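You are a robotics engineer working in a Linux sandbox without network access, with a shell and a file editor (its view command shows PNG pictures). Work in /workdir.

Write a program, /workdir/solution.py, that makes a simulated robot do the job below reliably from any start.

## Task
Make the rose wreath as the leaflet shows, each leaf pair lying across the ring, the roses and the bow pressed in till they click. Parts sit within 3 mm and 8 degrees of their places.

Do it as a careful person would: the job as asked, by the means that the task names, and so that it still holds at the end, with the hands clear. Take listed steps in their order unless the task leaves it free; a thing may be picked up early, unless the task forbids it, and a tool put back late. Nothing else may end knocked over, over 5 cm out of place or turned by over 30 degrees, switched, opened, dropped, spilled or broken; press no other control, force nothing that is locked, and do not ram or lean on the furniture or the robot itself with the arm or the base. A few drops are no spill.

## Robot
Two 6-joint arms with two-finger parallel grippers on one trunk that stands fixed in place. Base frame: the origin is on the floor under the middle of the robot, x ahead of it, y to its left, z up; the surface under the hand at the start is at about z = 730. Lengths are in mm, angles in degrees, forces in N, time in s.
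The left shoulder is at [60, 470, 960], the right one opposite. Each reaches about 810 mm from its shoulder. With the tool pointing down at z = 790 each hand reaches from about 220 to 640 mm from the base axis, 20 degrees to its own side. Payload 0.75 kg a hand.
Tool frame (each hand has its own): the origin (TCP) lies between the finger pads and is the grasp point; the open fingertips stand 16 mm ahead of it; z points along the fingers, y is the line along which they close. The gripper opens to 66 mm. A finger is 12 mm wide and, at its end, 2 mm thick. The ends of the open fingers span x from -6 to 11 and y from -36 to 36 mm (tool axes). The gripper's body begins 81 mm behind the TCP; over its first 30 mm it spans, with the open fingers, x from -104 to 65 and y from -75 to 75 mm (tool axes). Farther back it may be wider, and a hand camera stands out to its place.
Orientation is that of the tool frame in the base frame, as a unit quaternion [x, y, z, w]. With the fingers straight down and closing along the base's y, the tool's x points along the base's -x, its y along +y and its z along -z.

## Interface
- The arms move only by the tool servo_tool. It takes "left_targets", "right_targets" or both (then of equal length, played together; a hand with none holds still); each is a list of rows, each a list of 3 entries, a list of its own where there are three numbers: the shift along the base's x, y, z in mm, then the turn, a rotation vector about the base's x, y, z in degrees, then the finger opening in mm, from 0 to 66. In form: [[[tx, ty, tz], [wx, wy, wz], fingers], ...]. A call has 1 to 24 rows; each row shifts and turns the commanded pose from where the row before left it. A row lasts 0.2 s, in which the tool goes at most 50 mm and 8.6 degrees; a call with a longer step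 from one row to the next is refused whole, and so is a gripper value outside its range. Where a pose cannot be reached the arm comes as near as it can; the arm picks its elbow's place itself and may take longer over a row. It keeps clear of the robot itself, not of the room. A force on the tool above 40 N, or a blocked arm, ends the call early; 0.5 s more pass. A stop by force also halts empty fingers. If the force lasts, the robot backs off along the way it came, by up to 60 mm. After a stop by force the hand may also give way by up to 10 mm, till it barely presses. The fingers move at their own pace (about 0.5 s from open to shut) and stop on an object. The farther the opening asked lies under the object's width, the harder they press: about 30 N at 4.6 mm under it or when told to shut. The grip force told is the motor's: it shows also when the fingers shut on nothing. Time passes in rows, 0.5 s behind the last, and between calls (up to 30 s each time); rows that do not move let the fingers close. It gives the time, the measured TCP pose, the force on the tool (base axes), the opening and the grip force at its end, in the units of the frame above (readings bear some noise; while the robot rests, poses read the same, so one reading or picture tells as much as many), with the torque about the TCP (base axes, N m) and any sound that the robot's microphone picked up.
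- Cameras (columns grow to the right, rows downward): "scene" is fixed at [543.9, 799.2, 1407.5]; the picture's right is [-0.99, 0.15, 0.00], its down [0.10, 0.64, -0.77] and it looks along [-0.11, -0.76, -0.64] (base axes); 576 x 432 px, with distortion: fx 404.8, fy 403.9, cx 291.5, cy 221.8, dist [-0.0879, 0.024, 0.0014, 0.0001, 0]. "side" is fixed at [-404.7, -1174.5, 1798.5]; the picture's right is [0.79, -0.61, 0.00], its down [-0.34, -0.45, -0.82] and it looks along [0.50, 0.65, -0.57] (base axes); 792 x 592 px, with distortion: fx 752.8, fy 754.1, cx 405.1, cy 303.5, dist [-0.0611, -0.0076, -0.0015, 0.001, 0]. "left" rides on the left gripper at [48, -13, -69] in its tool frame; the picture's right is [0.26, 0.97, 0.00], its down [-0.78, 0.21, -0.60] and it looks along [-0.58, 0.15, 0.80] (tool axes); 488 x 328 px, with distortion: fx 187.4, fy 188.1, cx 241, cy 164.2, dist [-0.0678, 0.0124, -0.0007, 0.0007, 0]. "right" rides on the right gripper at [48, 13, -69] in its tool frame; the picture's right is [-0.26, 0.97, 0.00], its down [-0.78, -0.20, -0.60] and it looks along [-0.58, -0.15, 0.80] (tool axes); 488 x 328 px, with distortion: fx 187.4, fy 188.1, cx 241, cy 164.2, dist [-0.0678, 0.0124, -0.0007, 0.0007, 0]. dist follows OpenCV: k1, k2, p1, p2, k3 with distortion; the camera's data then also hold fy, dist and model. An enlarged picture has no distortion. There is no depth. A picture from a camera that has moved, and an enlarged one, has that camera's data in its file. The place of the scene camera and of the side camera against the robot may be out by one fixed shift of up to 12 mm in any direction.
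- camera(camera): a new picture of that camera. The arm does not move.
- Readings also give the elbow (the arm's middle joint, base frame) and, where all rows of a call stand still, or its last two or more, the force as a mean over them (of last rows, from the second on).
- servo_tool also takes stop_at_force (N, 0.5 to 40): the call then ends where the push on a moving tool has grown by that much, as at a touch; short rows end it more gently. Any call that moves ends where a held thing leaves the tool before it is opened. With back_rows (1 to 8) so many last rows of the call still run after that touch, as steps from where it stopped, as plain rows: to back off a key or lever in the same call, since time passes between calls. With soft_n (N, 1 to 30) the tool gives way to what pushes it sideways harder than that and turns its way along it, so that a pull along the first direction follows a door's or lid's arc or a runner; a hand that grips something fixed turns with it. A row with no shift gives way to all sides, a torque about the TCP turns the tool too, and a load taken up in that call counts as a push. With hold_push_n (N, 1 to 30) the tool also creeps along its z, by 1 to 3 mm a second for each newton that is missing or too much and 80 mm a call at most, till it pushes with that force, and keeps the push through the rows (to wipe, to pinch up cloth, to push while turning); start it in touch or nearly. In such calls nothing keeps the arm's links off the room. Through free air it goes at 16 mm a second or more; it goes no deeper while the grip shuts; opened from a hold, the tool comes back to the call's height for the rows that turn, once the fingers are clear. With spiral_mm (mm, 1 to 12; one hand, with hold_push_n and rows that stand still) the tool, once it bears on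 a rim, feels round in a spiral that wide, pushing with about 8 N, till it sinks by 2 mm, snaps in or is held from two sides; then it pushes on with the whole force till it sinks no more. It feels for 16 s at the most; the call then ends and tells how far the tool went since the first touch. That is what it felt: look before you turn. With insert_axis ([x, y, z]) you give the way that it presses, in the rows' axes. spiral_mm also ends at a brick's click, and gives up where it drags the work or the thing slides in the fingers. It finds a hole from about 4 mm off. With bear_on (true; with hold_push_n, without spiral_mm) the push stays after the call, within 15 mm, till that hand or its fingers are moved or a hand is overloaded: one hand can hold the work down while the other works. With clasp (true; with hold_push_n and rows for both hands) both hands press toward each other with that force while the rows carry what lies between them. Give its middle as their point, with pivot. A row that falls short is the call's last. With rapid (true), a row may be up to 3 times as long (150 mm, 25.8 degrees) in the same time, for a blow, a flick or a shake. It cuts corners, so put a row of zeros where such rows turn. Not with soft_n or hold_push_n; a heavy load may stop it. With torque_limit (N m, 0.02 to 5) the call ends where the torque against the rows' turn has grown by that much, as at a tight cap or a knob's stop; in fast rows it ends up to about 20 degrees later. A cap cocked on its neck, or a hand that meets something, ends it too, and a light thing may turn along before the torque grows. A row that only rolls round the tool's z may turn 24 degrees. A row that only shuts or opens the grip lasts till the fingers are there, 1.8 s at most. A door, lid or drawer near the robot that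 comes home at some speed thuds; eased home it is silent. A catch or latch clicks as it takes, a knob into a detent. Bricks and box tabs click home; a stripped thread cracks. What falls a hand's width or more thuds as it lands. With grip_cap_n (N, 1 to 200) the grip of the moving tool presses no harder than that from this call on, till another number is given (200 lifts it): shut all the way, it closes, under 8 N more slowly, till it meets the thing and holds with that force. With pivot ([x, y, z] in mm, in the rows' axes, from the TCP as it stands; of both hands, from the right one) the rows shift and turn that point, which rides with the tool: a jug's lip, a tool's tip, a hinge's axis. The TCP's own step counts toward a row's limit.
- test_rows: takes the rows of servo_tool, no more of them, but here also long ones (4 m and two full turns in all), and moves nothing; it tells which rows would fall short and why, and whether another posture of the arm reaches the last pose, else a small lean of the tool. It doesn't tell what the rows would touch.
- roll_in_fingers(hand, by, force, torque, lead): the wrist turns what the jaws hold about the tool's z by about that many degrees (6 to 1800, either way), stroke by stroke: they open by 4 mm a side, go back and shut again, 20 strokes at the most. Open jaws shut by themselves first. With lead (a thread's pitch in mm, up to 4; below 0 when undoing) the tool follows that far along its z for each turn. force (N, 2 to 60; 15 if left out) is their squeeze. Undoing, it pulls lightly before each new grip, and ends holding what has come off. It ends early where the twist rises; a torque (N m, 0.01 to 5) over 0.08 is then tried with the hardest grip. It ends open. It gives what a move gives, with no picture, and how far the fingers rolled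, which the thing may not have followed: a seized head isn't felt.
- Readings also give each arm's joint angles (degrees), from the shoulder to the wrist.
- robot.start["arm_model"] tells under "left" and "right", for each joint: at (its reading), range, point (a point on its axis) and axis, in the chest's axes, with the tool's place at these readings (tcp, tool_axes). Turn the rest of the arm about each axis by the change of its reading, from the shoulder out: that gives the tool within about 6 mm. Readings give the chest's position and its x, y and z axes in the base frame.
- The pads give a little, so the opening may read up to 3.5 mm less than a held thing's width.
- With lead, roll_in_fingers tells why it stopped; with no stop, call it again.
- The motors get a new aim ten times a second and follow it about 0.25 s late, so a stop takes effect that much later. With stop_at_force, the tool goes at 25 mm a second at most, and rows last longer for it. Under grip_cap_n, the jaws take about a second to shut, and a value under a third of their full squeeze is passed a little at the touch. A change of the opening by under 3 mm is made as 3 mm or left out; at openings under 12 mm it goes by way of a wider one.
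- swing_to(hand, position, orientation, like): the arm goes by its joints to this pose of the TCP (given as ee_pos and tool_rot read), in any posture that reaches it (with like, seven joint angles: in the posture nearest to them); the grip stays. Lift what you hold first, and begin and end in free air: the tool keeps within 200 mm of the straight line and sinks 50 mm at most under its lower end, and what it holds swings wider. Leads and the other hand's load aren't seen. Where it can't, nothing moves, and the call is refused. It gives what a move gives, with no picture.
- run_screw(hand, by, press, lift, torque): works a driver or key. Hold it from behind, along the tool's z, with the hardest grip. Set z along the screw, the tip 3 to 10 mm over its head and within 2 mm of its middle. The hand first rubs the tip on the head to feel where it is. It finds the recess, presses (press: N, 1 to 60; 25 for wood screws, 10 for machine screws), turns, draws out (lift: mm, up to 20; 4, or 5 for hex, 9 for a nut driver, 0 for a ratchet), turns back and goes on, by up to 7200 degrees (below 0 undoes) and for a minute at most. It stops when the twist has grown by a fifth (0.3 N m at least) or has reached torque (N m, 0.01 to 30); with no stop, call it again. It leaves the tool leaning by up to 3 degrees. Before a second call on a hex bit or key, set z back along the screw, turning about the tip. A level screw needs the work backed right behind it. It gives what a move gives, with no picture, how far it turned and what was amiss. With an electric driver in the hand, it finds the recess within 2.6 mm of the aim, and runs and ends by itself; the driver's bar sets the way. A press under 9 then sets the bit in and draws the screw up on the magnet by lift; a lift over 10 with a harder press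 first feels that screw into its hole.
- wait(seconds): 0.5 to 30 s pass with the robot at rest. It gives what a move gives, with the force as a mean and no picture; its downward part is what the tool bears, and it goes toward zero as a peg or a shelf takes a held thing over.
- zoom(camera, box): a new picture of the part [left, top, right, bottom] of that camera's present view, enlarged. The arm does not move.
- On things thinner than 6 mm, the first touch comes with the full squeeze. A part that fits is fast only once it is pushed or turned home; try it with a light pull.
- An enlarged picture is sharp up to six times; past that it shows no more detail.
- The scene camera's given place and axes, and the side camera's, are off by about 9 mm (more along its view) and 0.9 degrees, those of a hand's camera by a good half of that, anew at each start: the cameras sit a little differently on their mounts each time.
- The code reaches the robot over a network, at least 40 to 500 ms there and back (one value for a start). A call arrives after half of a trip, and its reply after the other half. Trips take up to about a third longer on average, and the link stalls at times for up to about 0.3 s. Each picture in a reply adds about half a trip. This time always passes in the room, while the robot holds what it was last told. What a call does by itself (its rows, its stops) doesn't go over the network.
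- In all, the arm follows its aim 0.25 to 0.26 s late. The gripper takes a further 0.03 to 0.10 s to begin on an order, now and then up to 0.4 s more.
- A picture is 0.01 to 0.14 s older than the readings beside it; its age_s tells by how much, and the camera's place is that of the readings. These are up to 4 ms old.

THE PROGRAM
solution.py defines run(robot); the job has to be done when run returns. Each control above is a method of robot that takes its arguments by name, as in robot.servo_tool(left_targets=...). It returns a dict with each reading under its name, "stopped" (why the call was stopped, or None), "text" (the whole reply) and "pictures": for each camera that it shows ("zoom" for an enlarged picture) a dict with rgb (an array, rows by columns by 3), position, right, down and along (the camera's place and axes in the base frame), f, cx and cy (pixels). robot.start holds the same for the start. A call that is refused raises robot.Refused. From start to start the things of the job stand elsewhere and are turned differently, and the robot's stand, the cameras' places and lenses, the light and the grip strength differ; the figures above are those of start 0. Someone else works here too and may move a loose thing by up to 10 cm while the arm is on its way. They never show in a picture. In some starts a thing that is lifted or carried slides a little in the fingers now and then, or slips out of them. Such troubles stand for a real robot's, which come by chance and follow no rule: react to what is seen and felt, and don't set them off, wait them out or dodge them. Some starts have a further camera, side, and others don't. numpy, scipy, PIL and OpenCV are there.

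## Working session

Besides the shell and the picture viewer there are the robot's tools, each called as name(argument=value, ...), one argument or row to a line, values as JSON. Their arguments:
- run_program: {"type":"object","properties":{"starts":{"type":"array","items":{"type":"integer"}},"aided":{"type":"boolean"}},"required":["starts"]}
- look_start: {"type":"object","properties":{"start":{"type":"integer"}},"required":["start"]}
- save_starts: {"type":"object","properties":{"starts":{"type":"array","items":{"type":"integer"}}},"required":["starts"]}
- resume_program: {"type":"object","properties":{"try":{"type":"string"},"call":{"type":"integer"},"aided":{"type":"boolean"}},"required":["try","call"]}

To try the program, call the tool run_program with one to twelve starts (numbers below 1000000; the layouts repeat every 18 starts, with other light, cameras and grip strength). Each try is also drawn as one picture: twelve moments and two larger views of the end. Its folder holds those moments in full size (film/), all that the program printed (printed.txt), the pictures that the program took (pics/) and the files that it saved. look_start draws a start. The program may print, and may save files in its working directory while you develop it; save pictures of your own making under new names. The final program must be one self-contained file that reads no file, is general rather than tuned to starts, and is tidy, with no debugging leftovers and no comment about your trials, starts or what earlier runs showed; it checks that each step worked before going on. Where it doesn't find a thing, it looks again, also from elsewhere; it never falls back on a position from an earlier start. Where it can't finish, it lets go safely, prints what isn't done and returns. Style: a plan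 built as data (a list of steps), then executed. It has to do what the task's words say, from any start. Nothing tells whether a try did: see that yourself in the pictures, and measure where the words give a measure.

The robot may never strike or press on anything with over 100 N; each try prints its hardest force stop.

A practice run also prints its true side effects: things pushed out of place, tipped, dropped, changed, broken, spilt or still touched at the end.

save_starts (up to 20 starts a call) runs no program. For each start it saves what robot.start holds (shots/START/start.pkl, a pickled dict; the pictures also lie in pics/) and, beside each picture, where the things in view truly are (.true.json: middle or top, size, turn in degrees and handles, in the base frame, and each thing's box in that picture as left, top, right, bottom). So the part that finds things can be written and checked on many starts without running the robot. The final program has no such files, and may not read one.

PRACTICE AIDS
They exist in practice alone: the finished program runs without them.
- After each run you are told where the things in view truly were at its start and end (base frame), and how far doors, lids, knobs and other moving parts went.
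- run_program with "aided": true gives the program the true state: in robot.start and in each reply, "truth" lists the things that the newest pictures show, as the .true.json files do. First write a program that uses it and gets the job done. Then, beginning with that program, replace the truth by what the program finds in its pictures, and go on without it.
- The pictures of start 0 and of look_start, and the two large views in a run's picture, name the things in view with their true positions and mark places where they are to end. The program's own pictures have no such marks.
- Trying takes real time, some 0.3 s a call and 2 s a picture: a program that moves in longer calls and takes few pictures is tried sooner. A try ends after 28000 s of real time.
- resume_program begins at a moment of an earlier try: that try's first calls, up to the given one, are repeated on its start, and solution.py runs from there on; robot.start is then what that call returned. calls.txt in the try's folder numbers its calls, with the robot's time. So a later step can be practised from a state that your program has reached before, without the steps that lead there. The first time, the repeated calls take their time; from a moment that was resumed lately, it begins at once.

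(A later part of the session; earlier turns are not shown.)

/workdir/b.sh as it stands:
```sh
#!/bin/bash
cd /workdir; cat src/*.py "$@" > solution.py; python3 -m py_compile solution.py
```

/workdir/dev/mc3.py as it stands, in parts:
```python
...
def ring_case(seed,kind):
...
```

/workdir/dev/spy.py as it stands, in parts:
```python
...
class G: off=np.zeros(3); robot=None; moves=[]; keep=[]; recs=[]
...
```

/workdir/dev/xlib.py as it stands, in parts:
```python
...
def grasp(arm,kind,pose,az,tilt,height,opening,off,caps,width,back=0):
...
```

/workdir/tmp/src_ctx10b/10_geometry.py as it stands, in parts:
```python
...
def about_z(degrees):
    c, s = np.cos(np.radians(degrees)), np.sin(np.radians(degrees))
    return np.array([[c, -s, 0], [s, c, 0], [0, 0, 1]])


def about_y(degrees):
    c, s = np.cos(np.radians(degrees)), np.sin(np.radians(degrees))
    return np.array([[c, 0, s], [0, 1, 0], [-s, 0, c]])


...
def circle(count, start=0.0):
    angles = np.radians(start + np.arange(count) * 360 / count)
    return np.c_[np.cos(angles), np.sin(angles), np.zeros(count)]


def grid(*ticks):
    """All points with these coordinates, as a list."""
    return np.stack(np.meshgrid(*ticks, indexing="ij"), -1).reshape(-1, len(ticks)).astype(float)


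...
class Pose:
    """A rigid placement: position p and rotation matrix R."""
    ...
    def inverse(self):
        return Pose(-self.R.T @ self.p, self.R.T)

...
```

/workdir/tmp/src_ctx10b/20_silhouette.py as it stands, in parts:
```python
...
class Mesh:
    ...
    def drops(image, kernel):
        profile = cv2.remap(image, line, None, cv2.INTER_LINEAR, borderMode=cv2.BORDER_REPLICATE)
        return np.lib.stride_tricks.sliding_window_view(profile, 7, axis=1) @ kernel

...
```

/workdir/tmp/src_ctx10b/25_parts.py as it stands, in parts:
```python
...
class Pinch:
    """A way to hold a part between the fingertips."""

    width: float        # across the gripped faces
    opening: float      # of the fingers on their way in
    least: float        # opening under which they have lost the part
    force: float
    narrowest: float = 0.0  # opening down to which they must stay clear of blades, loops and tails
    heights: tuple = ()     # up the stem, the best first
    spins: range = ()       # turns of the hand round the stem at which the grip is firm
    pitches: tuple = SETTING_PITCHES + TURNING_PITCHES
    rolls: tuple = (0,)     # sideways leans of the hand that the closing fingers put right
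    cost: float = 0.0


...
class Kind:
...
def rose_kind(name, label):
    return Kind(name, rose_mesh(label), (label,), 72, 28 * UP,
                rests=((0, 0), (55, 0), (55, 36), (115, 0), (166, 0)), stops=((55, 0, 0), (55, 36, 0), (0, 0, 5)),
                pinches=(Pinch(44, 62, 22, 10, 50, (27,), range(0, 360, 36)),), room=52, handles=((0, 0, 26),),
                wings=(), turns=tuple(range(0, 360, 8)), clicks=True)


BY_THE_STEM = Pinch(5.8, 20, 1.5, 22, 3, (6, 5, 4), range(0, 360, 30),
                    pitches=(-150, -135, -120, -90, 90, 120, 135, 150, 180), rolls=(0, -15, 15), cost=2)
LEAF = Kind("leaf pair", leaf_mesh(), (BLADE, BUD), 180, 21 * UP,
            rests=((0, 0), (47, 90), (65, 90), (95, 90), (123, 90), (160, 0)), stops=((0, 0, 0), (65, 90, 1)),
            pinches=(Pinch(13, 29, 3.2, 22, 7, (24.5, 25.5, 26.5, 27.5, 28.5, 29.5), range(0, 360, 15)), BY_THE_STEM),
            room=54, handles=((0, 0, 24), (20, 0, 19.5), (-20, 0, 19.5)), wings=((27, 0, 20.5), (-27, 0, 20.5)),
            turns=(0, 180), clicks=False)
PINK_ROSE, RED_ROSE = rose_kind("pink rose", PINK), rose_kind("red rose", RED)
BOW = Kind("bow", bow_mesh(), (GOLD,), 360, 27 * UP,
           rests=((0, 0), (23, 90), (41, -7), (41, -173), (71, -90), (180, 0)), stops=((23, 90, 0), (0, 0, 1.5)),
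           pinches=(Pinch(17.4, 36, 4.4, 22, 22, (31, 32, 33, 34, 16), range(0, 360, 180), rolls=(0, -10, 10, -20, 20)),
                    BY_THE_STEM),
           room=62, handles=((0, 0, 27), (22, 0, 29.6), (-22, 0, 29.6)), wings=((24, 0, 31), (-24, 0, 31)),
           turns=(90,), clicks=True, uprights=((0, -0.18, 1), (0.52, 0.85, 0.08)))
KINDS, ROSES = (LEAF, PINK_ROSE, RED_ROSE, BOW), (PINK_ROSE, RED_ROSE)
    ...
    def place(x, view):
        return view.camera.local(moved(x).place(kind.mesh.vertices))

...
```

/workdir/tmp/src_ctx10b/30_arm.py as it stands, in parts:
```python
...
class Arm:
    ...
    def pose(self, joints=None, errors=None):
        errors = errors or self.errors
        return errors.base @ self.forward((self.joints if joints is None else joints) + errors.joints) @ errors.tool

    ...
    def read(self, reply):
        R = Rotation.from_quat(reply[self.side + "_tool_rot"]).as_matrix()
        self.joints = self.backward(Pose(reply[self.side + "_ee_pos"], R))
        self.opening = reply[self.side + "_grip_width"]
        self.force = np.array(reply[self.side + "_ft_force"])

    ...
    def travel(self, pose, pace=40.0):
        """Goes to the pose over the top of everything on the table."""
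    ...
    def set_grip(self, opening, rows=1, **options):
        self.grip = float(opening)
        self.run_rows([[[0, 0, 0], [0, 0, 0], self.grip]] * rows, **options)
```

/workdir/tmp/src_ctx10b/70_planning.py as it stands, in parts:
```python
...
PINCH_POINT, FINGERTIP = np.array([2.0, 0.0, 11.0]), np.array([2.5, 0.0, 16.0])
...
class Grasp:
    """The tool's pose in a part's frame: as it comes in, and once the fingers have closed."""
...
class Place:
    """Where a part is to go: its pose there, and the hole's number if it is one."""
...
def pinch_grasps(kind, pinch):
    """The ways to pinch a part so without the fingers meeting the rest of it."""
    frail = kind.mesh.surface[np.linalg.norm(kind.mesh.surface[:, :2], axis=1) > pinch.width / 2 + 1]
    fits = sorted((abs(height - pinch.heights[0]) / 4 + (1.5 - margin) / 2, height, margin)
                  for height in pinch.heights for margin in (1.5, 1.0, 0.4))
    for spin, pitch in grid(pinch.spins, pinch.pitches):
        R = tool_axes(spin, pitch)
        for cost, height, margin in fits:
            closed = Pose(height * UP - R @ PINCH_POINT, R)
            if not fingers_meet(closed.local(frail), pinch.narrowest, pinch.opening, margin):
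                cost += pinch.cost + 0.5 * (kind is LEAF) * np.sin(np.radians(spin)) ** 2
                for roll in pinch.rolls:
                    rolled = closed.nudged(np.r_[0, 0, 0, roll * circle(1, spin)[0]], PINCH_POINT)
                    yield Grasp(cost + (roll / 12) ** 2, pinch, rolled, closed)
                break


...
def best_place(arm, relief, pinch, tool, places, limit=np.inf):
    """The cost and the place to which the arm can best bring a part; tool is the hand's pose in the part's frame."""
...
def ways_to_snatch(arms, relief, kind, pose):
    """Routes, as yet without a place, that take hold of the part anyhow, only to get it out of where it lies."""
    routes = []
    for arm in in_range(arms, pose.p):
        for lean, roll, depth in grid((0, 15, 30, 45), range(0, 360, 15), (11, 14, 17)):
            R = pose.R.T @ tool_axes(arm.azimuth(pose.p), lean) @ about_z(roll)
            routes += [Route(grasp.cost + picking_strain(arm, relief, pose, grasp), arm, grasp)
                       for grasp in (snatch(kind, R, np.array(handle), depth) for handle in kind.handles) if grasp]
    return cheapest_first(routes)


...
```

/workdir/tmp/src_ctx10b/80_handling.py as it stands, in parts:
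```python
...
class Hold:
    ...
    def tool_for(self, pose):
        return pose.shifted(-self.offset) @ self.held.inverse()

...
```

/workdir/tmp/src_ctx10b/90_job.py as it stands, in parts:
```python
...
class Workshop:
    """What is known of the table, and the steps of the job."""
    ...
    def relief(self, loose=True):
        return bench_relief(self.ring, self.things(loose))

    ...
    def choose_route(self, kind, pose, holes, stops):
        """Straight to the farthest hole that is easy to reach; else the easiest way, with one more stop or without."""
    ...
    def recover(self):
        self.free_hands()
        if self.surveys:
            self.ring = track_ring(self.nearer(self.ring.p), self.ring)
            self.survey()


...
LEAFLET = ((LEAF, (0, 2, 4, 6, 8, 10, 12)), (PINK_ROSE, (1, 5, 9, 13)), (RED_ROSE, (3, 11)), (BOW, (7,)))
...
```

```bash
cd /workdir; for f in runs/03[6-9]*/log.txt; do awk '/^set bow/{p=1} /^check the wreath after the bow/{p=0} p' $f | grep -A7 " route " | grep "route\|sight f" | head -4 | cut -c1-215 | sed "s|^|$(basename $(dirname $f)) |"; done | grep -v "rel \[" | cut -c1-200 | head -90
```

```text
036_start0   #1705 route 1.23 left hole 7 spin -180 pitch -14 h 32.0 roll 0 picklean 26 margins 16 22 [361.4   9.3 739. ] tilt 0 w 17  
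036_start0   #1717 sight f 0.91 0.91 g 17.1 sq -0.00 dheld [0.2 1.3 1.2] [-0.3  0.5 -0.5] off [0. 0. 0.] tip [536.7 195.2 797.9] c [536.8 212.1 812.3] yaw 134.4 tilt 40.2 TRUE ribb [537.4 211.3 813. ]
036_start0   #1767 route 7.36 left hole None spin 80 pitch 69 h 32.8 roll 0 picklean 0 margins 33 15 [ 298.2 -112.4  738.8] tilt 35 w 36 TOPPLE SNATCH 3.2 at [16.5  1.  32.8] cva 59
036_start0   #1822 route 8.49 left hole None spin 78 pitch 67 h 32.4 roll 0 picklean 0 margins 30 15 [ 296.9 -113.2  738.9] tilt 37 w 33 TOPPLE SNATCH 4.0 at [17.8  0.9 32.4] cva 55
036_start11   #1853 route 1.19 left hole 7 spin 0 pitch 17 h 33.0 roll 0 picklean 24 margins 30 30 [298.7  44.5 739. ] tilt 0 w 17  
036_start11   #1865 sight f 0.85 0.84 g 17.1 sq -0.02 dheld [-1.1  0.3  2.8] [ 0.4 -1.1  0.2] off [0. 0. 0.] tip [334.8 231.3 791.3] c [321.  221.7 805.7] yaw -101.6 tilt 40.7 TRUE ribb [320.7 222.5 8
036_start11   #1899 route 10.32 left hole None spin -60 pitch 135 h 4.0 roll 0 picklean 45 margins 17 27 [458.7 251.1 781.7] tilt 80 w 6 TOPPLE 
036_start11   #1951 route 10.25 left hole None spin -60 pitch 135 h 4.0 roll 0 picklean 45 margins 26 27 [458.7 251.1 781.7] tilt 80 w 6 TOPPLE 
036_start14   #1669 route 1.34 left hole 7 spin 0 pitch 17 h 33.0 roll 0 picklean 24 margins 13 23 [402.4  48.2 739. ] tilt 0 w 17  
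036_start14   #1681 sight f 0.64 0.64 g 17.1 sq 0.02 dheld [-0.4 -1.4  1.3] [ 1.9  0.  -0.2] off [0. 0. 0.] tip [539.2 228.7 793.7] c [522.5 228.7 808.2] yaw -141.0 tilt 42.7 TRUE ribb [522.4 229.2 80
036_start14   #1717 route 2.68 left hole 7 spin -180 pitch -22 h 33.0 roll 10 picklean 25 margins 10 24 [402.4  48.2 739. ] tilt 0 w 17  
036_start14   #1733 sight f 0.67 0.67 g 17.1 sq -0.01 dheld [1.  3.4 1. ] [-5.   0.7 -2.7] off [0. 0. 0.] tip [505.4  98.8 794.7] c [504.6  80.7 807.4] yaw -1.8 tilt 17.0 TRUE ribb [505.4  81.2 807. ]
036_start2   #1750 route 2.34 left hole 7 spin -180 pitch -22 h 33.0 roll 0 picklean 30 margins 11 11 [415.1 -45.5 739. ] tilt 0 w 17  
036_start2   #1763 sight f 0.87 0.87 g 17.0 sq 0.00 dheld [-0.  -0.2  1.4] [ 0.1  0.9 -0.4] off [0. 0. 0.] tip [442.7 162.4 790. ] c [452.8 146.1 801. ] yaw 32.2 tilt 22.4 TRUE ribb [452.1 145.5 801. 
036_start2   #1798 route 2.08 left hole 7 spin 0 pitch 17 h 33.0 roll 0 picklean 27 margins 16 7 [415.1 -45.5 739. ] tilt 0 w 17  
036_start2   #1810 sight f 0.71 0.71 g 17.0 sq -0.02 dheld [ 0.1 -0.6  1.8] [ 0.6  0.1 -0. ] off [0. 0. 0.] tip [491.7 172.  792.7] c [490.8 153.  804. ] yaw -3.3 tilt 21.4 TRUE ribb [491.1 152.5 804.
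036_start3   #1497 route 0.30 left hole 7 spin 0 pitch 2 h 31.0 roll 0 picklean 2 margins 38 14 [369.    3.5 739. ] tilt 0 w 17  
036_start3   #1508 sight f 0.86 0.85 g 17.1 sq -0.02 dheld [-1.6  0.6  2.3] [ 0.6 -1.2 -0.3] off [0. 0. 0.] tip [365.5 204.6 792.3] c [352.1 204.3 809.9] yaw -89.2 tilt 0.9 TRUE ribb [351.  204.5 810.
036_start3   #1542 route 6.95 left hole None spin -249 pitch 53 h 33.8 roll 0 picklean 15 margins 23 14 [ 326.  -116.   738.7] tilt 28 w 40 TOPPLE SNATCH 3.4 at [-16.7  -0.5  33.8] cva -59
036_start3   #1589 route 10.32 left hole None spin -120 pitch 135 h 4.0 roll 0 picklean 45 margins 26 19 [319.  -99.9 781.7] tilt 80 w 6 TOPPLE 
036_start9   #1671 route 2.03 left hole 7 spin 0 pitch 17 h 33.0 roll 0 picklean 24 margins 22 21 [370.   10.3 739. ] tilt 0 w 17  
036_start9   #1684 sight f 0.85 0.86 g 17.5 sq -0.04 dheld [-2.   1.1  3.3] [ 1.5 -3.1  2.6] off [0. 0. 0.] tip [395.8 181.9 794.1] c [407.2 193.1 809.3] yaw 85.6 tilt 39.3 TRUE ribb [408.  193.3 810.
036_start9   #1717 route 0.71 left hole 7 spin -180 pitch -6 h 32.0 roll 0 picklean 23 margins 25 15 [370.   10.3 739. ] tilt 0 w 17  
036_start9   #1732 sight f 0.77 0.77 g 17.1 sq -0.03 dheld [-1.   0.5  3. ] [-2.7 -1.2  0.7] off [0. 0. 0.] tip [407.3 210.2 789.7] c [407.1 191.4 801.4] yaw -0.4 tilt 20.4 TRUE ribb [408.  191.3 802.
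038_start11   #82 route 0.26 left hole 7 spin 0 pitch 2 h 32.0 roll 0 picklean 2 margins 33 28 [298.6  44.8 739. ] tilt 0 w 17  
038_start11   #93 sight f 0.87 0.87 g 17.1 sq -0.01 dheld [-0.6  0.3  1.3] [ 0.4 -0.9 -0.4] off [0. 0. 0.] tip [345.5 227.7 794.9] c [331.4 226.9 812. ] yaw -87.0 tilt 1.5 TRUE ribb [331.6 226.8 812. 
038_start11   #132 route 20.87 left hole None spin -95 pitch -63 h 35.1 roll 0 picklean 15 margins 15 24 [278.4 -83.3 746.8] tilt 33 w 38 TOPPLE SNATCH 11.5 at [-14.7  -6.   35.1] cva -74
038_start11   #168 route 12.75 left hole None spin 86 pitch 75 h 24.9 roll 0 picklean 15 margins 15 23 [287.2 -83.6 762.9] tilt 61 w 40 TOPPLE SNATCH 4.1 at [-3.5 -2.6 24.9] cva -47
038_start13   #83 route 0.30 left hole 7 spin -180 pitch -6 h 32.0 roll 0 picklean 5 margins 35 17 [365.2   8.5 739. ] tilt 0 w 17  
038_start13   #95 sight f 0.73 0.77 g 17.1 sq 0.07 dheld [2.4 2.1 5.8] [-3.9 10.3 -1.5] off [0. 0. 0.] tip [337.2 169.3 788.5] c [338.5 182.4 806.4] yaw -171.2 tilt 10.9 TRUE ribb [338.2 182.5 809. ] 
038_start13   #123 route 12.07 left hole None spin -210 pitch 150 h 5.0 roll 0 picklean 29 margins 13 18 [315.2 -94.6 775.4] tilt 95 w 6 TOPPLE 
038_start13   #152 route 8.49 right hole None spin -120 pitch 120 h 5.0 roll 0 picklean 39 margins 9 29 [ 327.4 -142.7  775.4] tilt 65 w 6 TOPPLE 
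038_start14   #81 route 0.67 left hole 7 spin 0 pitch 2 h 32.0 roll 0 picklean 22 margins 28 15 [402.5  48.  739. ] tilt 0 w 17  
038_start14   #93 sight f 0.61 0.62 g 17.1 sq 0.00 dheld [0.8 1.1 1.7] [-0.4  0.5  0.3] off [0. 0. 0.] tip [538.1 222.4 795.3] c [523.9 235.9 805.8] yaw -133.9 tilt 23.6 TRUE ribb [523.5 236.  805. ] 
038_start14   #136 route 12.05 left hole None spin -240 pitch 150 h 5.0 roll 0 picklean 7 margins 16 31 [333.4 168.  780.2] tilt 135 w 6 TOPPLE 
038_start14   #160 route 11.16 left hole None spin 60 pitch -120 h 4.0 roll 0 picklean 60 margins 10 15 [374.7 180.9 779.4] tilt 72 w 6 TOPPLE 
038_start2   #80 route 2.57 left hole 7 spin 0 pitch 17 h 33.0 roll 10 picklean 21 margins 13 7 [415.  -45.6 739. ] tilt 0 w 17  
038_start2   #92 sight f 0.65 0.66 g 17.6 sq 0.02 dheld [ 1.8 -2.4  1. ] [ 2.   1.2 -1.4] off [0. 0. 0.] tip [442.9 147.4 791.2] c [456.3 134.3 803. ] yaw 45.0 tilt 19.8 TRUE ribb [457.  134.4 803. ] 
038_start2   #178 route 15.38 right hole None spin 0 pitch 55 h 34.0 roll 20 picklean 14 margins 2 12 [365.   85.  737.3] tilt 23 w 17  
038_start2   #375 route 17.96 right hole None spin 0 pitch 55 h 34.0 roll 20 picklean 9 margins 1 12 [365.   85.  737.3] tilt 23 w 17  
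038_start3   #118 route 0.30 left hole 7 spin 0 pitch 2 h 32.0 roll 0 picklean 2 margins 38 14 [369.5   3.3 739. ] tilt 0 w 17  
038_start3   #130 sight f 0.81 0.80 g 17.1 sq -0.01 dheld [-1.2  0.2  1.7] [ 1.7 -1.1 -0.3] off [0. 0. 0.] tip [366.3 203.3 795.3] c [353.1 203.  813.1] yaw -89.0 tilt 1.5 TRUE ribb [352.5 202.3 813. 
038_start3   #180 route 1.23 left hole 7 spin -180 pitch -6 h 32.0 roll 10 picklean 11 margins 31 18 [369.5   3.3 739. ] tilt 0 w 17  
038_start3   #196 sight f 0.68 0.67 g 17.9 sq 0.02 dheld [1.1 2.  2.4] [-2.7  0.3 -0.1] off [0. 0. 0.] tip [395.8 140.8 795.5] c [395.4 127.6 813.3] yaw 0.0 tilt 2.2 TRUE ribb [395.5 128.3 813. ] yaw 
039_start41   #824 route 0.64 left hole 7 spin 0 pitch 2 h 32.0 roll 0 picklean 22 margins 25 33 [332.8 100.5 739. ] tilt 0 w 17  
039_start41   #834 sight f 0.87 0.87 g 17.2 sq -0.01 dheld [-0.6  0.3  2. ] [ 0.6  0.6 -1.2] off [0. 0. 0.] tip [424.8 281.7 791.6] c [442.7 274.7 802.6] yaw 68.3 tilt 22.1 TRUE ribb [443.1 274.2 802.
039_start41   #838 sight f 0.83 g 17.1 sq -0.02 dheld [-0.2 -0.   0.3] [ 0.1 -0.3  0.2] off [0. 0. 0.] tip [333.1  99.6 788.3] c [319.4 100.  805.7] yaw -90.9 tilt 0.6 TRUE ribb [319.1 101.2 806. ] ya
039_start43   #849 route 2.16 left hole 7 spin 0 pitch -6 h 32.0 roll 10 picklean 13 margins 7 11 [408.1  49.  739. ] tilt 0 w 17  
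039_start43   #867 sight f 0.88 0.87 g 17.9 sq -0.01 dheld [0.4 0.9 1.7] [-0.3 -0.   0.2] off [0. 0. 0.] tip [585.2 211.2 793.1] c [597.  226.5 804. ] yaw 142.1 tilt 22.5 TRUE ribb [597.  227.4 803. ]
039_start43   #907 route 1.85 right hole 7 spin -180 pitch 30 h 34.0 roll 0 picklean 12 margins 11 14 [408.1  49.  739. ] tilt 0 w 17  
039_start43   #919 sight f 0.74 0.74 g 17.1 sq -0.03 dheld [-0.1 -0.5  1.4] [ 1.4 -0.8  0. ] off [0. 0. 0.] tip [362.2 -83.9 790.1] c [353.1 -68.1 802.8] yaw -111.2 tilt 42.1 TRUE ribb [352.  -68.6 80
039_start44   #865 route 0.70 left hole 7 spin -180 pitch -6 h 32.0 roll 0 picklean 23 margins 31 18 [357.4   5.3 739. ] tilt 0 w 17  
039_start44   #876 sight f 0.92 0.92 g 17.2 sq -0.01 dheld [-1.8 -0.7  1.6] [ 0.7 -0.9 -0.1] off [0. 0. 0.] tip [406.7 153.4 791.5] c [406.8 172.9 802.1] yaw 179.8 tilt 23.3 TRUE ribb [407.5 172.9 802
039_start44   #880 sight f 0.89 g 17.2 sq -0.02 dheld [-0.6  0.3  0.5] [-0.3 -0.8  0.2] off [0. 0. 0.] tip [356.7   5.4 788.4] c [343.2   5.2 806. ] yaw -90.0 tilt 0.9 TRUE ribb [342.5   4.9 806. ] ya
039_start46   #896 route 1.74 left hole 7 spin 0 pitch 30 h 34.0 roll 0 picklean 11 margins 13 13 [432.1 -51.3 739. ] tilt 0 w 17  
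039_start46   #910 sight f 0.79 0.81 g 17.2 sq -0.01 dheld [-0.2 -0.2  2.8] [ 1.  -0.9  0.1] off [0. 0. 0.] tip [427.4 130.1 794. ] c [423.4 113.8 808.6] yaw -60.7 tilt 40.7 TRUE ribb [423.  112.6 808
039_start46   #913 sight f 0.77 g 17.2 sq 0.00 dheld [-0.1 -0.2 -0.2] [ 0.3 -0.1 -0.1] off [0. 0. 0.] tip [432.9 -51.  787.4] c [419.2 -50.9 804.9] yaw -90.5 tilt 0.2 TRUE ribb [419.  -51.4 804. ] yaw
039_start48   #925 route 2.14 left hole 7 spin 0 pitch 17 h 33.0 roll 0 picklean 27 margins 24 7 [401.7 -49.  739. ] tilt 0 w 17  
039_start48   #936 sight f 0.88 0.89 g 17.1 sq -0.01 dheld [-0.6  0.5  2.6] [-0.4 -0.3 -0.5] off [0. 0. 0.] tip [507.9 151.8 792.9] c [494.3 138.1 803.8] yaw -44.8 tilt 22.4 TRUE ribb [493.8 137.5 804
039_start48   #939 sight f 0.79 g 17.1 sq -0.01 dheld [-0.2 -0.2 -0.3] [ 0.1 -0.5  0.2] off [0. 0. 0.] tip [399.5 -49.2 786.4] c [385.9 -49.2 804. ] yaw -89.5 tilt 0.6 TRUE ribb [385.8 -49.5 804. ] ya
039_start49   #843 route 0.30 left hole 7 spin -180 pitch -6 h 32.0 roll 0 picklean 6 margins 35 17 [369.5  -1.6 739. ] tilt 0 w 17  
039_start49   #853 sight f 0.92 0.92 g 17.1 sq -0.01 dheld [0.1 0.2 2.7] [-0.8  0.8  0.1] off [0. 0. 0.] tip [345.1 159.5 790.6] c [343.6 173.1 808.1] yaw -172.8 tilt 0.6 TRUE ribb [343.7 173.1 809. ]
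039_start49   #856 sight f 0.85 g 17.1 sq -0.02 dheld [-1.1 -0.4 -0.2] [ 0.8 -1.8  0.2] off [0. 0. 0.] tip [369.4  -1.  788.7] c [355.5  -1.7 806. ] yaw -88.8 tilt 1.8 TRUE ribb [355.7  -2.9 807. ] ya
039_start51   #798 route 5.05 right hole 7 spin 0 pitch -29 h 33.0 roll 20 picklean 23 margins 10 24 [ 380.9 -101.1  739. ] tilt 0 w 17  
039_start51   #809 sight f 0.87 0.86 g 18.0 sq 0.02 dheld [-1.4  3.8  3. ] [-3.   4.6 -3.6] off [0. 0. 0.] tip [357.1  90.9 794.6] c [340.3  83.8 807.2] yaw -34.0 tilt 38.5 TRUE ribb [340.8  83.6 808.
039_start51   #812 sight f 0.88 g 18.0 sq 0.00 dheld [-0.6  1.6  0.1] [-3.  -1.2 -1.3] off [0. 0. 0.] tip [ 382.5 -104.4  786. ] c [ 367.8 -103.8  802.5] yaw -90.6 tilt 3.9 TRUE ribb [ 367.8 -103.4  8
039_start52   #886 route 0.63 left hole 7 spin 0 pitch 2 h 32.0 roll 0 picklean 21 margins 24 15 [420.8  52.1 739. ] tilt 0 w 17  
039_start52   #896 sight f 0.85 0.84 g 17.2 sq -0.02 dheld [-0.9  0.9  2.2] [ 1.5 -1.2 -0.2] off [0. 0. 0.] tip [488.4 237.7 795.3] c [469.6 234.7 806.6] yaw -81.1 tilt 21.2 TRUE ribb [468.7 235.  806
039_start52   #899 sight f 0.86 g 17.2 sq -0.01 dheld [ 0.7 -0.3 -0.4] [ 0.4  1.1 -0.1] off [0. 0. 0.] tip [421.5  53.8 787.7] c [408.   53.2 805.3] yaw -88.9 tilt 1.4 TRUE ribb [407.7  53.  805. ] ya
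039_start53   #842 route 0.30 left hole 7 spin -180 pitch -6 h 32.0 roll 0 picklean 6 margins 35 18 [347.7   7.9 739. ] tilt 0 w 17  
039_start53   #852 sight f 0.91 0.92 g 17.2 sq -0.01 dheld [-0.3  0.1  1.4] [-0.2 -0.5 -0.1] off [0. 0. 0.] tip [352.5 179.2 793. ] c [343.6 190.  810.3] yaw -140.9 tilt 0.8 TRUE ribb [343.5 190.6 810
039_start53   #855 sight f 0.87 g 17.2 sq -0.01 dheld [-0.2  0.1  0.2] [-0.2 -0.1 -0. ] off [0. 0. 0.] tip [348.7   6.1 789.6] c [335.    6.1 807.1] yaw -90.0 tilt 0.2 TRUE ribb [334.5   5.6 807. ] ya
039_start58   #880 route 0.64 left hole 7 spin 0 pitch 2 h 32.0 roll 0 picklean 22 margins 18 23 [428.4  95.7 739. ] tilt 0 w 17  
039_start58   #890 sight f 0.90 0.90 g 17.0 sq -0.01 dheld [-0.7  2.6  2.4] [-0.4 -0.  -0. ] off [0. 0. 0.] tip [488.6 286.  792.9] c [507.2 291.5 803.7] yaw 106.3 tilt 22.8 TRUE ribb [507.1 290.9 803
039_start58   #894 sight f 0.84 g 17.0 sq -0.01 dheld [-0.1  0.1  0.1] [-0.  -0.1 -0.2] off [0. 0. 0.] tip [427.5  95.1 789.6] c [413.9  95.2 807.2] yaw -90.2 tilt 0.4 TRUE ribb [413.1  94.9 807. ] ya
```

```bash
cd /workdir; python3 - <<'E'
import re
p='src/70_planning.py'; s=open(p).read()
s=s.replace("grid((0, 15, 30, 45), range(0, 360, 15), (11, 14, 17))","grid((0, 15, 28, 34, 38, 42, 46, 51), range(0, 360, 15), (11, 14, 17, 20))")
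s=s.replace("""                    yield Grasp(cost + (roll / 12) ** 2, pinch, rolled, closed)""","""                    yield Grasp(cost + (roll / 12) ** 2, pinch, rolled, closed if pinch is BY_THE_STEM else rolled)""")
open(p,'w').write(s)
p='src/25_parts.py'; s=open(p).read()
s=s.replace("""room=52, handles=((0, 0, 26),),
                wings=(), turns""","""room=52,
                handles=((0, 0, 26), (0, 0, 33), (0, 0, 5)), wings=(), turns""")
s=s.replace("""    rolls: tuple = (0,)     # sideways leans of the hand that the closing fingers put right""","""    rolls: tuple = (0,)     # sideways leans of the hand; closing on a stem, the fingers put them right""")
s=s.replace("handles=((0, 0, 27), (22, 0, 29.6), (-22, 0, 29.6)), wings=((24, 0, 31), (-24, 0, 31)),\n           turns=(90,), clicks=True, uprights","handles=((0, 0, 27), (22, 0, 29.6), (-22, 0, 29.6)), wings=((24, 0, 31), (-24, 0, 31)),\n           turns=(90,), clicks=True, uprights")
open(p,'w').write(s)
E
cat > dev/mc5.py <<'E'
__name__='x'
exec(open('/workdir/dev/mc3.py').read())
out=pickle.load(open('/workdir/tmp/mc3.pkl','rb'))
for r in sorted([r for r in out if r[6]==np.inf],key=lambda r:(r[0],r[5])):
    kind=(LEAF,PINK_ROSE,BOW)[r[0]]; s,pose,rest=ring_case(r[1],kind); free=[h for k,hs in LEAFLET if k is kind for h in hs if h not in s.seated]; t=time.time()
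    try:
        q=s.choose_route(kind,pose,free,0); txt='%.1f g %.1f lean %.0f w %d at %s'%(q.cost,q.grasp.cost,180-(pose@q.grasp.open).tilt,q.grasp.pinch.width,q.grasp.open.place(PINCH_POINT).round())
    except Setback: txt='none'
    print(kind.name,r[1],rest,'%.0f'%r[5],txt,'%.0f s'%(time.time()-t),flush=True)
E
OMP_NUM_THREADS=1 timeout 570 python3 dev/mc5.py
```

```text
leaf pair 32 (65, 90) 724 10.6 g 4.6 lean 38 w 3 at [23.  5. 20.] 5 s
leaf pair 8 (65, 90) 757 none 6 s
leaf pair 33 (95, 90) 761 none 6 s
pink rose 52 (55, 18) 680 11.7 g 5.3 lean 28 w 44 at [ 4.  0. 34.] 9 s
pink rose 77 (165, 0) 700 18.5 g 6.4 lean 34 w 6 at [-2.  1. -1.] 10 s
pink rose 23 (55, 0) 703 4.9 g 0.5 lean 34 w 44 at [ 0.  0. 33.] 9 s
pink rose 49 (55, 36) 705 5.5 g 1.0 lean 38 w 33 at [ 2.  1. 31.] 9 s
pink rose 48 (55, 36) 710 6.0 g 1.8 lean 38 w 36 at [ 4.  1. 34.] 10 s
pink rose 0 (55, 18) 712 5.9 g 1.1 lean 38 w 45 at [ 1.  0. 36.] 7 s
pink rose 32 (55, 0) 724 17.7 g 9.0 lean 42 w 30 at [ 9.  1. 26.] 7 s
pink rose 73 (55, 36) 733 7.4 g 0.5 lean 51 w 44 at [ 0. -1. 33.] 8 s
pink rose 2 (55, 36) 739 9.4 g 2.0 lean 51 w 34 at [-1.  5. 34.] 5 s
pink rose 59 (55, 0) 747 17.6 g 9.6 lean 51 w 29 at [ 3.  4. 42.] 7 s
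pink rose 33 (165, 0) 754 none 8 s
bow 77 (67, -90) 711 none 6 s
```

```bash
cd /workdir; cat > dev/farstrip.py <<'E'
G.drops={LEAF:[0,0,0,0,0,0,1],PINK_ROSE:[0,0,0,1],RED_ROSE:[1,0,1],BOW:[1]}
_seat=Workshop.seat
def seat(s,hole):
    hold=s.hold; todo=G.drops[hold.kind]
    if not todo or not todo.pop(0): return _seat(s,hole)
    if not hasattr(G,'rng'): G.rng=np.random.default_rng(int(abs(s.link.start['left_ee_pos'][0])*10))
    rng=G.rng
    for _ in range(200):
        at=circle(1,rng.uniform(-55,55))[0]*rng.uniform(135,165)
        p=s.ring.place(at); p[2]=780
        if at[0]>145 or not 640<min(np.linalg.norm((a.shoulder-p)[:2]) for a in s.arms)+_/3 or min(np.linalg.norm((a.shoulder-p)[:2]) for a in s.arms)>715: continue
        _c,place=best_place(hold.arm,s.relief(),hold.pinch,hold.held.inverse(),[Place(Pose(p,about_z(b)@about_y(t)@about_z(a)),cost=abs(t)/10) for a in range(0,360,30) for b in range(0,360,45) for t in (0,20,40)])
        if place: break
    else: return _seat(s,hole)
    hold.arm.travel(hold.tool_for(place.pose),pace=25)
    s.hold=None; hold.arm.set_grip(hold.pinch.opening,rows=4)
    print('  setback: DROPPED on purpose at %s'%at[:2].round()); s.recover()
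Workshop.seat=seat
E
./b.sh dev/spy.py dev/trace.py dev/farstrip.py; cat dev/s.sh
```

```text
#!/bin/bash
# short summary of a log
grep -E 'setback|PRESS|PUTDOWN|stopped: [a-zA-Z]|END|Error|not done|track|move stopped' $1/log.txt | cut -c1-${2:-130}
```

run_program(
  starts=[60,61,62,63,64,67,68,69],
  aided=true,
)

```text
start 60: the program ran to its end; ended at 1792 s after 937 calls; force stops 0; side effects: none; picture: runs/042_start60/film.png
truly, at the start (base frame, mm): leaf pair middle [371.0, -207.0, 752.0], turned -16.0 degrees; leaf pair middle [362.0, -392.0, 746.0], turned 8.0 degrees; leaf pair middle [523.0, -175.0, 755.0], turned -90.0 degrees; leaf pair middle [608.0, -221.0, 752.0], turned 51.0 degrees; leaf pair middle [556.0, -315.0, 752.0], turned 103.0 degrees; leaf pair middle [461.0, -290.0, 755.0], turned -90.0 degrees; leaf pair middle [470.0, -382.0, 746.0], turned 167.0 degrees; ribbon bow middle [482.0, 251.0, 747.0], turned -135.0 degrees; pink rose middle [394.0, 462.0, 750.0], turned -119.0 degrees; red rose middle [499.0, 404.0, 759.0], turned -90.0 degrees; pink rose middle [638.0, 465.0, 750.0], turned -120.0 degrees; pink rose middle [409.0, 358.0, 756.0], turned -60.0 degrees; red rose middle [524.0, 495.0, 750.0], turned 85.0 degrees; pink rose middle [639.0, 394.0, 756.0], turned 88.0 degrees; wreath ring middle [533.0, 50.0, 744.0], turned -90.0 degrees; wreath project board middle [514.0, 50.0, 741.0], turned -90.0 degrees
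truly, at the end (base frame, mm): leaf pair middle [497.0, -46.0, 755.0], turned -105.0 degrees; leaf pair middle [658.0, -25.0, 745.0], turned -26.0 degrees; leaf pair middle [430.0, 95.0, 755.0], turned -27.0 degrees; leaf pair middle [582.0, -26.0, 755.0], turned 128.0 degrees; leaf pair middle [582.0, 130.0, 755.0], turned 52.0 degrees; leaf pair middle [430.0, 8.0, 755.0], turned -155.0 degrees; leaf pair middle [497.0, 149.0, 755.0], turned -77.0 degrees; ribbon bow middle [482.0, 251.0, 747.0], turned -135.0 degrees; pink rose middle [394.0, 462.0, 750.0], turned -119.0 degrees; red rose middle [499.0, 404.0, 759.0], turned -90.0 degrees; pink rose middle [638.0, 465.0, 750.0], turned -120.0 degrees; pink rose middle [409.0, 358.0, 756.0], turned -60.0 degrees; red rose middle [524.0, 495.0, 750.0], turned 85.0 degrees; pink rose middle [639.0, 394.0, 756.0], turned 88.0 degrees

start 61: the program ran to its end; ended at 3196 s after 1886 calls; force stops 0; side effects: none; picture: runs/042_start61/film.png
truly, at the start (base frame, mm): leaf pair middle [372.0, -378.0, 746.0], turned 160.0 degrees; leaf pair middle [409.0, -207.0, 745.0], turned 148.0 degrees; leaf pair middle [523.0, -175.0, 755.0], turned -90.0 degrees; leaf pair middle [647.0, -210.0, 752.0], turned 12.0 degrees; leaf pair middle [399.0, -290.0, 755.0], turned -90.0 degrees; leaf pair middle [476.0, -365.0, 746.0], turned 5.0 degrees; leaf pair middle [567.0, -308.0, 752.0], turned -120.0 degrees; ribbon bow middle [606.0, 230.0, 747.0], turned 142.0 degrees; pink rose middle [418.0, 468.0, 750.0], turned 9.0 degrees; red rose middle [499.0, 404.0, 759.0], turned -90.0 degrees; pink rose middle [632.0, 444.0, 747.0], turned 179.0 degrees; pink rose middle [636.0, 387.0, 756.0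], turned -164.0 degrees; red rose middle [499.0, 324.0, 759.0], turned -90.0 degrees; pink rose middle [528.0, 500.0, 750.0], turned 57.0 degrees; wreath ring middle [533.0, 50.0, 744.0], turned -90.0 degrees; wreath project board middle [514.0, 50.0, 741.0], turned -90.0 degrees
truly, at the end (base frame, mm): leaf pair middle [495.0, 148.0, 755.0], turned -75.0 degrees; leaf pair middle [427.0, 93.0, 755.0], turned -27.0 degrees; leaf pair middle [581.0, -27.0, 755.0], turned -62.0 degrees; leaf pair middle [497.0, -47.0, 755.0], turned 76.0 degrees; leaf pair middle [428.0, 6.0, 755.0], turned -154.0 degrees; leaf pair middle [618.0, 52.0, 755.0], turned -180.0 degrees; leaf pair middle [579.0, 129.0, 755.0], turned 53.0 degrees; ribbon bow middle [634.0, -16.0, 759.0], turned -173.0 degrees; pink rose middle [454.0, 129.0, 759.0], turned 77.0 degrees; red rose middle [542.0, -46.0, 759.0], turned -10.0 degrees; pink rose middle [456.0, -29.0, 759.0], turned -132.0 degrees; pink rose middle [607.0, 96.0, 759.0], turned 89.0 degrees; red rose middle [538.0, 148.0, 759.0], turned -120.0 degrees; pink rose middle [609.0, 8.0, 759.0], turned -66.0 degrees

start 62: the program ran to its end; ended at 2643 s after 1522 calls; force stops 0; side effects: none; picture: runs/042_start62/film.png
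truly, at the start (base frame, mm): leaf pair middle [286.0, -310.0, 739.0], turned -94.0 degrees; leaf pair middle [470.0, -192.0, 745.0], turned 162.0 degrees; leaf pair middle [593.0, -314.0, 752.0], turned 103.0 degrees; leaf pair middle [535.0, -225.0, 755.0], turned -90.0 degrees; leaf pair middle [352.0, -438.0, 746.0], turned 24.0 degrees; leaf pair middle [487.0, -309.0, 745.0], turned 147.0 degrees; leaf pair middle [529.0, -398.0, 743.0], turned -156.0 degrees; ribbon bow middle [418.0, 172.0, 747.0], turned 180.0 degrees; pink rose middle [364.0, 354.0, 759.0], turned -90.0 degrees; red rose middle [445.0, 415.0, 750.0], turned 172.0 degrees; pink rose middle [523.0, 439.0, 750.0], turned 13.0 degrees; pink rose middle [372.0, 433.0, 750.0], turned -99.0 degrees; red rose middle [449.0, 274.0, 759.0], turned -90.0 degrees; pink rose middle [587.0, 317.0, 756.0], turned 90.0 degrees; wreath ring middle [483.0, 0.0, 744.0], turned -90.0 degrees; wreath project board middle [464.0, 0.0, 741.0], turned -90.0 degrees
truly, at the end (base frame, mm): leaf pair middle [456.0, -57.0, 755.0], turned 52.0 degrees; leaf pair middle [374.0, -234.0, 755.0], turned 78.0 degrees; leaf pair middle [371.0, -40.0, 755.0], turned 103.0 degrees; leaf pair middle [495.0, -135.0, 755.0], turned -9.0 degrees; leaf pair middle [305.0, -182.0, 755.0], turned -160.0 degrees; leaf pair middle [458.0, -213.0, 755.0], turned 124.0 degrees; leaf pair middle [304.0, -95.0, 755.0], turned 153.0 degrees; ribbon bow middle [346.0, 38.0, 747.0], turned 179.0 degrees; pink rose middle [334.0, -215.0, 759.0], turned 33.0 degrees; red rose middle [530.0, -194.0, 754.0], turned -70.0 degrees; pink rose middle [331.0, -59.0, 759.0], turned 152.0 degrees; pink rose middle [486.0, -179.0, 759.0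], turned -3.0 degrees; red rose middle [416.0, -39.0, 759.0], turned -103.0 degrees; pink rose middle [485.0, -92.0, 759.0], turned 16.0 degrees; wreath ring middle [408.0, -136.0, 744.0], turned -89.0 degrees; wreath project board middle [390.0, -135.0, 741.0], turned -90.0 degrees

start 63: the program ran to its end; ended at 2200 s after 1342 calls; force stops 0; side effects: none; picture: runs/042_start63/film.png
truly, at the start (base frame, mm): leaf pair middle [598.0, -254.0, 752.0], turned -174.0 degrees; leaf pair middle [411.0, -225.0, 755.0], turned -90.0 degrees; leaf pair middle [324.0, -206.0, 752.0], turned 89.0 degrees; leaf pair middle [558.0, -341.0, 752.0], turned -65.0 degrees; leaf pair middle [349.0, -340.0, 755.0], turned -90.0 degrees; leaf pair middle [425.0, -375.0, 745.0], turned 34.0 degrees; leaf pair middle [500.0, -280.0, 752.0], turned 83.0 degrees; ribbon bow middle [417.0, 181.0, 747.0], turned 104.0 degrees; pink rose middle [364.0, 354.0, 759.0], turned -90.0 degrees; red rose middle [405.0, 439.0, 750.0], turned -73.0 degrees; pink rose middle [528.0, 417.0, 750.0], turned 9.0 degrees; pink rose middle [364.0, 274.0, 759.0], turned -90.0 degrees; red rose middle [449.0, 274.0, 759.0], turned -90.0 degrees; pink rose middle [534.0, 274.0, 759.0], turned -90.0 degrees; wreath ring middle [483.0, 0.0, 744.0], turned -90.0 degrees; wreath project board middle [464.0, 0.0, 741.0], turned -90.0 degrees
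truly, at the end (base frame, mm): leaf pair middle [381.0, 45.0, 755.0], turned 158.0 degrees; leaf pair middle [571.0, 0.0, 755.0], turned 0.0 degrees; leaf pair middle [449.0, 98.0, 755.0], turned -78.0 degrees; leaf pair middle [447.0, -97.0, 755.0], turned 78.0 degrees; leaf pair middle [380.0, -43.0, 755.0], turned 24.0 degrees; leaf pair middle [533.0, 79.0, 755.0], turned 55.0 degrees; leaf pair middle [532.0, -78.0, 755.0], turned -51.0 degrees; ribbon bow middle [418.0, 181.0, 747.0], turned 104.0 degrees; pink rose middle [409.0, 80.0, 759.0], turned 52.0 degrees; red rose middle [493.0, 98.0, 759.0], turned 162.0 degrees; pink rose middle [561.0, -43.0, 759.0], turned 31.0 degrees; pink rose middle [408.0, -77.0, 759.0], turned 21.0 degrees; red rose middle [634.0, -81.0, 755.0], turned 44.0 degrees; pink rose middle [561.0, 43.0, 759.0], turned -88.0 degrees

start 64: the program ran to its end; ended at 2840 s after 1518 calls; force stops 0; side effects: none; picture: runs/042_start64/film.png
truly, at the start (base frame, mm): leaf pair middle [383.0, -322.0, 752.0], turned -87.0 degrees; leaf pair middle [461.0, -275.0, 755.0], turned -90.0 degrees; leaf pair middle [624.0, -415.0, 752.0], turned 86.0 degrees; leaf pair middle [669.0, -302.0, 752.0], turned 178.0 degrees; leaf pair middle [401.0, -431.0, 752.0], turned 82.0 degrees; leaf pair middle [487.0, -447.0, 752.0], turned -62.0 degrees; leaf pair middle [573.0, -397.0, 752.0], turned -105.0 degrees; ribbon bow middle [411.0, 114.0, 751.0], turned -60.0 degrees; pink rose middle [414.0, 304.0, 759.0], turned -90.0 degrees; red rose middle [415.0, 392.0, 750.0], turned -176.0 degrees; pink rose middle [584.0, 304.0, 759.0], turned -90.0 degrees; pink rose middle [564.0, 395.0, 750.0], turned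 -135.0 degrees; red rose middle [487.0, 261.0, 756.0], turned -46.0 degrees; pink rose middle [623.0, 230.0, 756.0], turned 28.0 degrees; wreath project board middle [514.0, -50.0, 741.0], turned -90.0 degrees; wreath ring middle [533.0, -50.0, 744.0], turned -90.0 degrees
truly, at the end (base frame, mm): leaf pair middle [620.0, -50.0, 755.0], turned 4.0 degrees; leaf pair middle [497.0, 46.0, 755.0], turned -81.0 degrees; leaf pair middle [497.0, -148.0, 755.0], turned 76.0 degrees; leaf pair middle [582.0, -129.0, 755.0], turned 126.0 degrees; leaf pair middle [430.0, -95.0, 755.0], turned 25.0 degrees; leaf pair middle [581.0, 27.0, 755.0], turned -128.0 degrees; leaf pair middle [429.0, -8.0, 755.0], turned 159.0 degrees; ribbon bow middle [405.0, -52.0, 757.0], turned -88.0 degrees; pink rose middle [609.0, -8.0, 759.0], turned -151.0 degrees; red rose middle [542.0, 46.0, 759.0], turned -59.0 degrees; pink rose middle [457.0, -129.0, 759.0], turned 164.0 degrees; pink rose middle [610.0, -94.0, 759.0], turned 15.0 degrees; red rose middle [542.0, -148.0, 759.0], turned 38.0 degrees; pink rose middle [458.0, 27.0, 759.0], turned -11.0 degrees

start 67: the program ran to its end; ended at 2160 s after 1248 calls; force stops 0; side effects: none; picture: runs/042_start67/film.png
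truly, at the start (base frame, mm): leaf pair middle [295.0, -274.0, 746.0], turned -89.0 degrees; leaf pair middle [429.0, -198.0, 748.0], turned 119.0 degrees; leaf pair middle [473.0, -225.0, 755.0], turned -90.0 degrees; leaf pair middle [573.0, -220.0, 745.0], turned 67.0 degrees; leaf pair middle [349.0, -340.0, 755.0], turned -90.0 degrees; leaf pair middle [411.0, -340.0, 755.0], turned -90.0 degrees; leaf pair middle [516.0, -388.0, 752.0], turned 29.0 degrees; ribbon bow middle [343.0, 174.0, 753.0], turned -173.0 degrees; pink rose middle [585.0, 420.0, 750.0], turned 133.0 degrees; red rose middle [510.0, 438.0, 750.0], turned 41.0 degrees; pink rose middle [423.0, 415.0, 750.0], turned 178.0 degrees; pink rose middle [345.0, 309.0, 756.0], turned -12.0 degrees; red rose middle [563.0, 307.0, 756.0], turned -154.0 degrees; pink rose middle [347.0, 415.0, 750.0], turned -86.0 degrees; wreath ring middle [483.0, 0.0, 744.0], turned -90.0 degrees; wreath project board middle [464.0, 0.0, 741.0], turned -90.0 degrees
truly, at the end (base frame, mm): leaf pair middle [530.0, -79.0, 755.0], turned 130.0 degrees; leaf pair middle [447.0, 97.0, 755.0], turned 104.0 degrees; leaf pair middle [569.0, -1.0, 755.0], turned 179.0 degrees; leaf pair middle [445.0, -98.0, 755.0], turned 77.0 degrees; leaf pair middle [378.0, -43.0, 755.0], turned -157.0 degrees; leaf pair middle [378.0, 44.0, 755.0], turned -26.0 degrees; leaf pair middle [531.0, 77.0, 755.0], turned 52.0 degrees; ribbon bow middle [354.0, 1.0, 757.0], turned -90.0 degrees; pink rose middle [557.0, -44.0, 759.0], turned 144.0 degrees; red rose middle [489.0, -98.0, 759.0], turned -158.0 degrees; pink rose middle [406.0, -78.0, 759.0], turned -34.0 degrees; pink rose middle [558.0, 43.0, 759.0], turned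 162.0 degrees; red rose middle [492.0, 98.0, 759.0], turned 14.0 degrees; pink rose middle [406.0, 79.0, 759.0], turned 87.0 degrees

start 68: the program ran to its end; ended at 2500 s after 1437 calls; force stops 0; side effects: none; picture: runs/042_start68/film.png
truly, at the start (base frame, mm): leaf pair middle [362.0, -158.0, 744.0], turned -111.0 degrees; leaf pair middle [461.0, -175.0, 755.0], turned -90.0 degrees; leaf pair middle [391.0, -341.0, 752.0], turned -124.0 degrees; leaf pair middle [649.0, -243.0, 752.0], turned 115.0 degrees; leaf pair middle [573.0, -281.0, 752.0], turned 62.0 degrees; leaf pair middle [461.0, -290.0, 755.0], turned -90.0 degrees; leaf pair middle [505.0, -389.0, 746.0], turned -6.0 degrees; ribbon bow middle [538.0, 240.0, 747.0], turned -134.0 degrees; pink rose middle [414.0, 404.0, 759.0], turned -90.0 degrees; red rose middle [579.0, 496.0, 750.0], turned -45.0 degrees; pink rose middle [644.0, 385.0, 756.0], turned -64.0 degrees; pink rose middle [414.0, 324.0, 759.0], turned -90.0 degrees; red rose middle [556.0, 369.0, 756.0], turned -89.0 degrees; pink rose middle [481.0, 499.0, 750.0], turned 31.0 degrees; wreath project board middle [514.0, 50.0, 741.0], turned -90.0 degrees; wreath ring middle [533.0, 50.0, 744.0], turned -90.0 degrees
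truly, at the end (base frame, mm): leaf pair middle [493.0, -46.0, 755.0], turned 76.0 degrees; leaf pair middle [579.0, -31.0, 755.0], turned -52.0 degrees; leaf pair middle [501.0, 149.0, 755.0], turned -78.0 degrees; leaf pair middle [428.0, 10.0, 755.0], turned 24.0 degrees; leaf pair middle [432.0, 97.0, 755.0], turned 153.0 degrees; leaf pair middle [585.0, 125.0, 755.0], turned 51.0 degrees; leaf pair middle [620.0, 46.0, 755.0], turned -3.0 degrees; ribbon bow middle [538.0, 240.0, 747.0], turned -134.0 degrees; pink rose middle [461.0, 132.0, 759.0], turned 52.0 degrees; red rose middle [579.0, 496.0, 750.0], turned -45.0 degrees; pink rose middle [455.0, -26.0, 759.0], turned -67.0 degrees; pink rose middle [612.0, 90.0, 759.0], turned 63.0 degrees; red rose middle [556.0, 369.0, 756.0], turned -89.0 degrees; pink rose middle [671.0, 74.0, 747.0], turned 79.0 degrees

start 69: the program ran to its end; ended at 4410 s after 1949 calls; force stops 0; side effects: none; picture: runs/042_start69/film.png
truly, at the start (base frame, mm): leaf pair middle [324.0, -483.0, 752.0], turned -15.0 degrees; leaf pair middle [291.0, -395.0, 746.0], turned 83.0 degrees; leaf pair middle [472.0, -308.0, 755.0], turned 93.0 degrees; leaf pair middle [574.0, -345.0, 752.0], turned -39.0 degrees; leaf pair middle [370.0, -538.0, 746.0], turned -11.0 degrees; leaf pair middle [405.0, -361.0, 752.0], turned -95.0 degrees; leaf pair middle [539.0, -452.0, 752.0], turned -135.0 degrees; ribbon bow middle [322.0, 80.0, 749.0], turned -39.0 degrees; pink rose middle [364.0, 254.0, 759.0], turned -90.0 degrees; red rose middle [607.0, 361.0, 750.0], turned -64.0 degrees; pink rose middle [481.0, 318.0, 750.0], turned 21.0 degrees; pink rose middle [573.0, 270.0, 756.0], turned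 131.0 degrees; red rose middle [449.0, 174.0, 759.0], turned -90.0 degrees; pink rose middle [534.0, 174.0, 759.0], turned -90.0 degrees; wreath ring middle [483.0, -100.0, 744.0], turned -90.0 degrees; wreath project board middle [464.0, -100.0, 741.0], turned -90.0 degrees
truly, at the end (base frame, mm): leaf pair middle [443.0, -196.0, 755.0], turned 77.0 degrees; leaf pair middle [528.0, -179.0, 755.0], turned -52.0 degrees; leaf pair middle [534.0, -23.0, 755.0], turned 49.0 degrees; leaf pair middle [569.0, -102.0, 755.0], turned 2.0 degrees; leaf pair middle [377.0, -140.0, 755.0], turned -156.0 degrees; leaf pair middle [450.0, -1.0, 755.0], turned -78.0 degrees; leaf pair middle [380.0, -53.0, 755.0], turned -30.0 degrees; ribbon bow middle [355.0, -96.0, 757.0], turned -91.0 degrees; pink rose middle [557.0, -145.0, 759.0], turned 161.0 degrees; red rose middle [494.0, -3.0, 759.0], turned -110.0 degrees; pink rose middle [561.0, -59.0, 759.0], turned -35.0 degrees; pink rose middle [404.0, -176.0, 759.0], turned -124.0 degrees; red rose middle [488.0, -197.0, 759.0], turned 87.0 degrees; pink rose middle [410.0, -19.0, 759.0], turned -43.0 degrees; wreath ring middle [483.0, -99.0, 744.0], turned -92.0 degrees; wreath project board middle [464.0, -100.0, 741.0], turned -90.0 degrees
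truly, parts that move: pink box lid flap turns from 90 (shut) to 0 (open) degrees: 0 at the start, 0 to 0 on the way, 0 at the end
```

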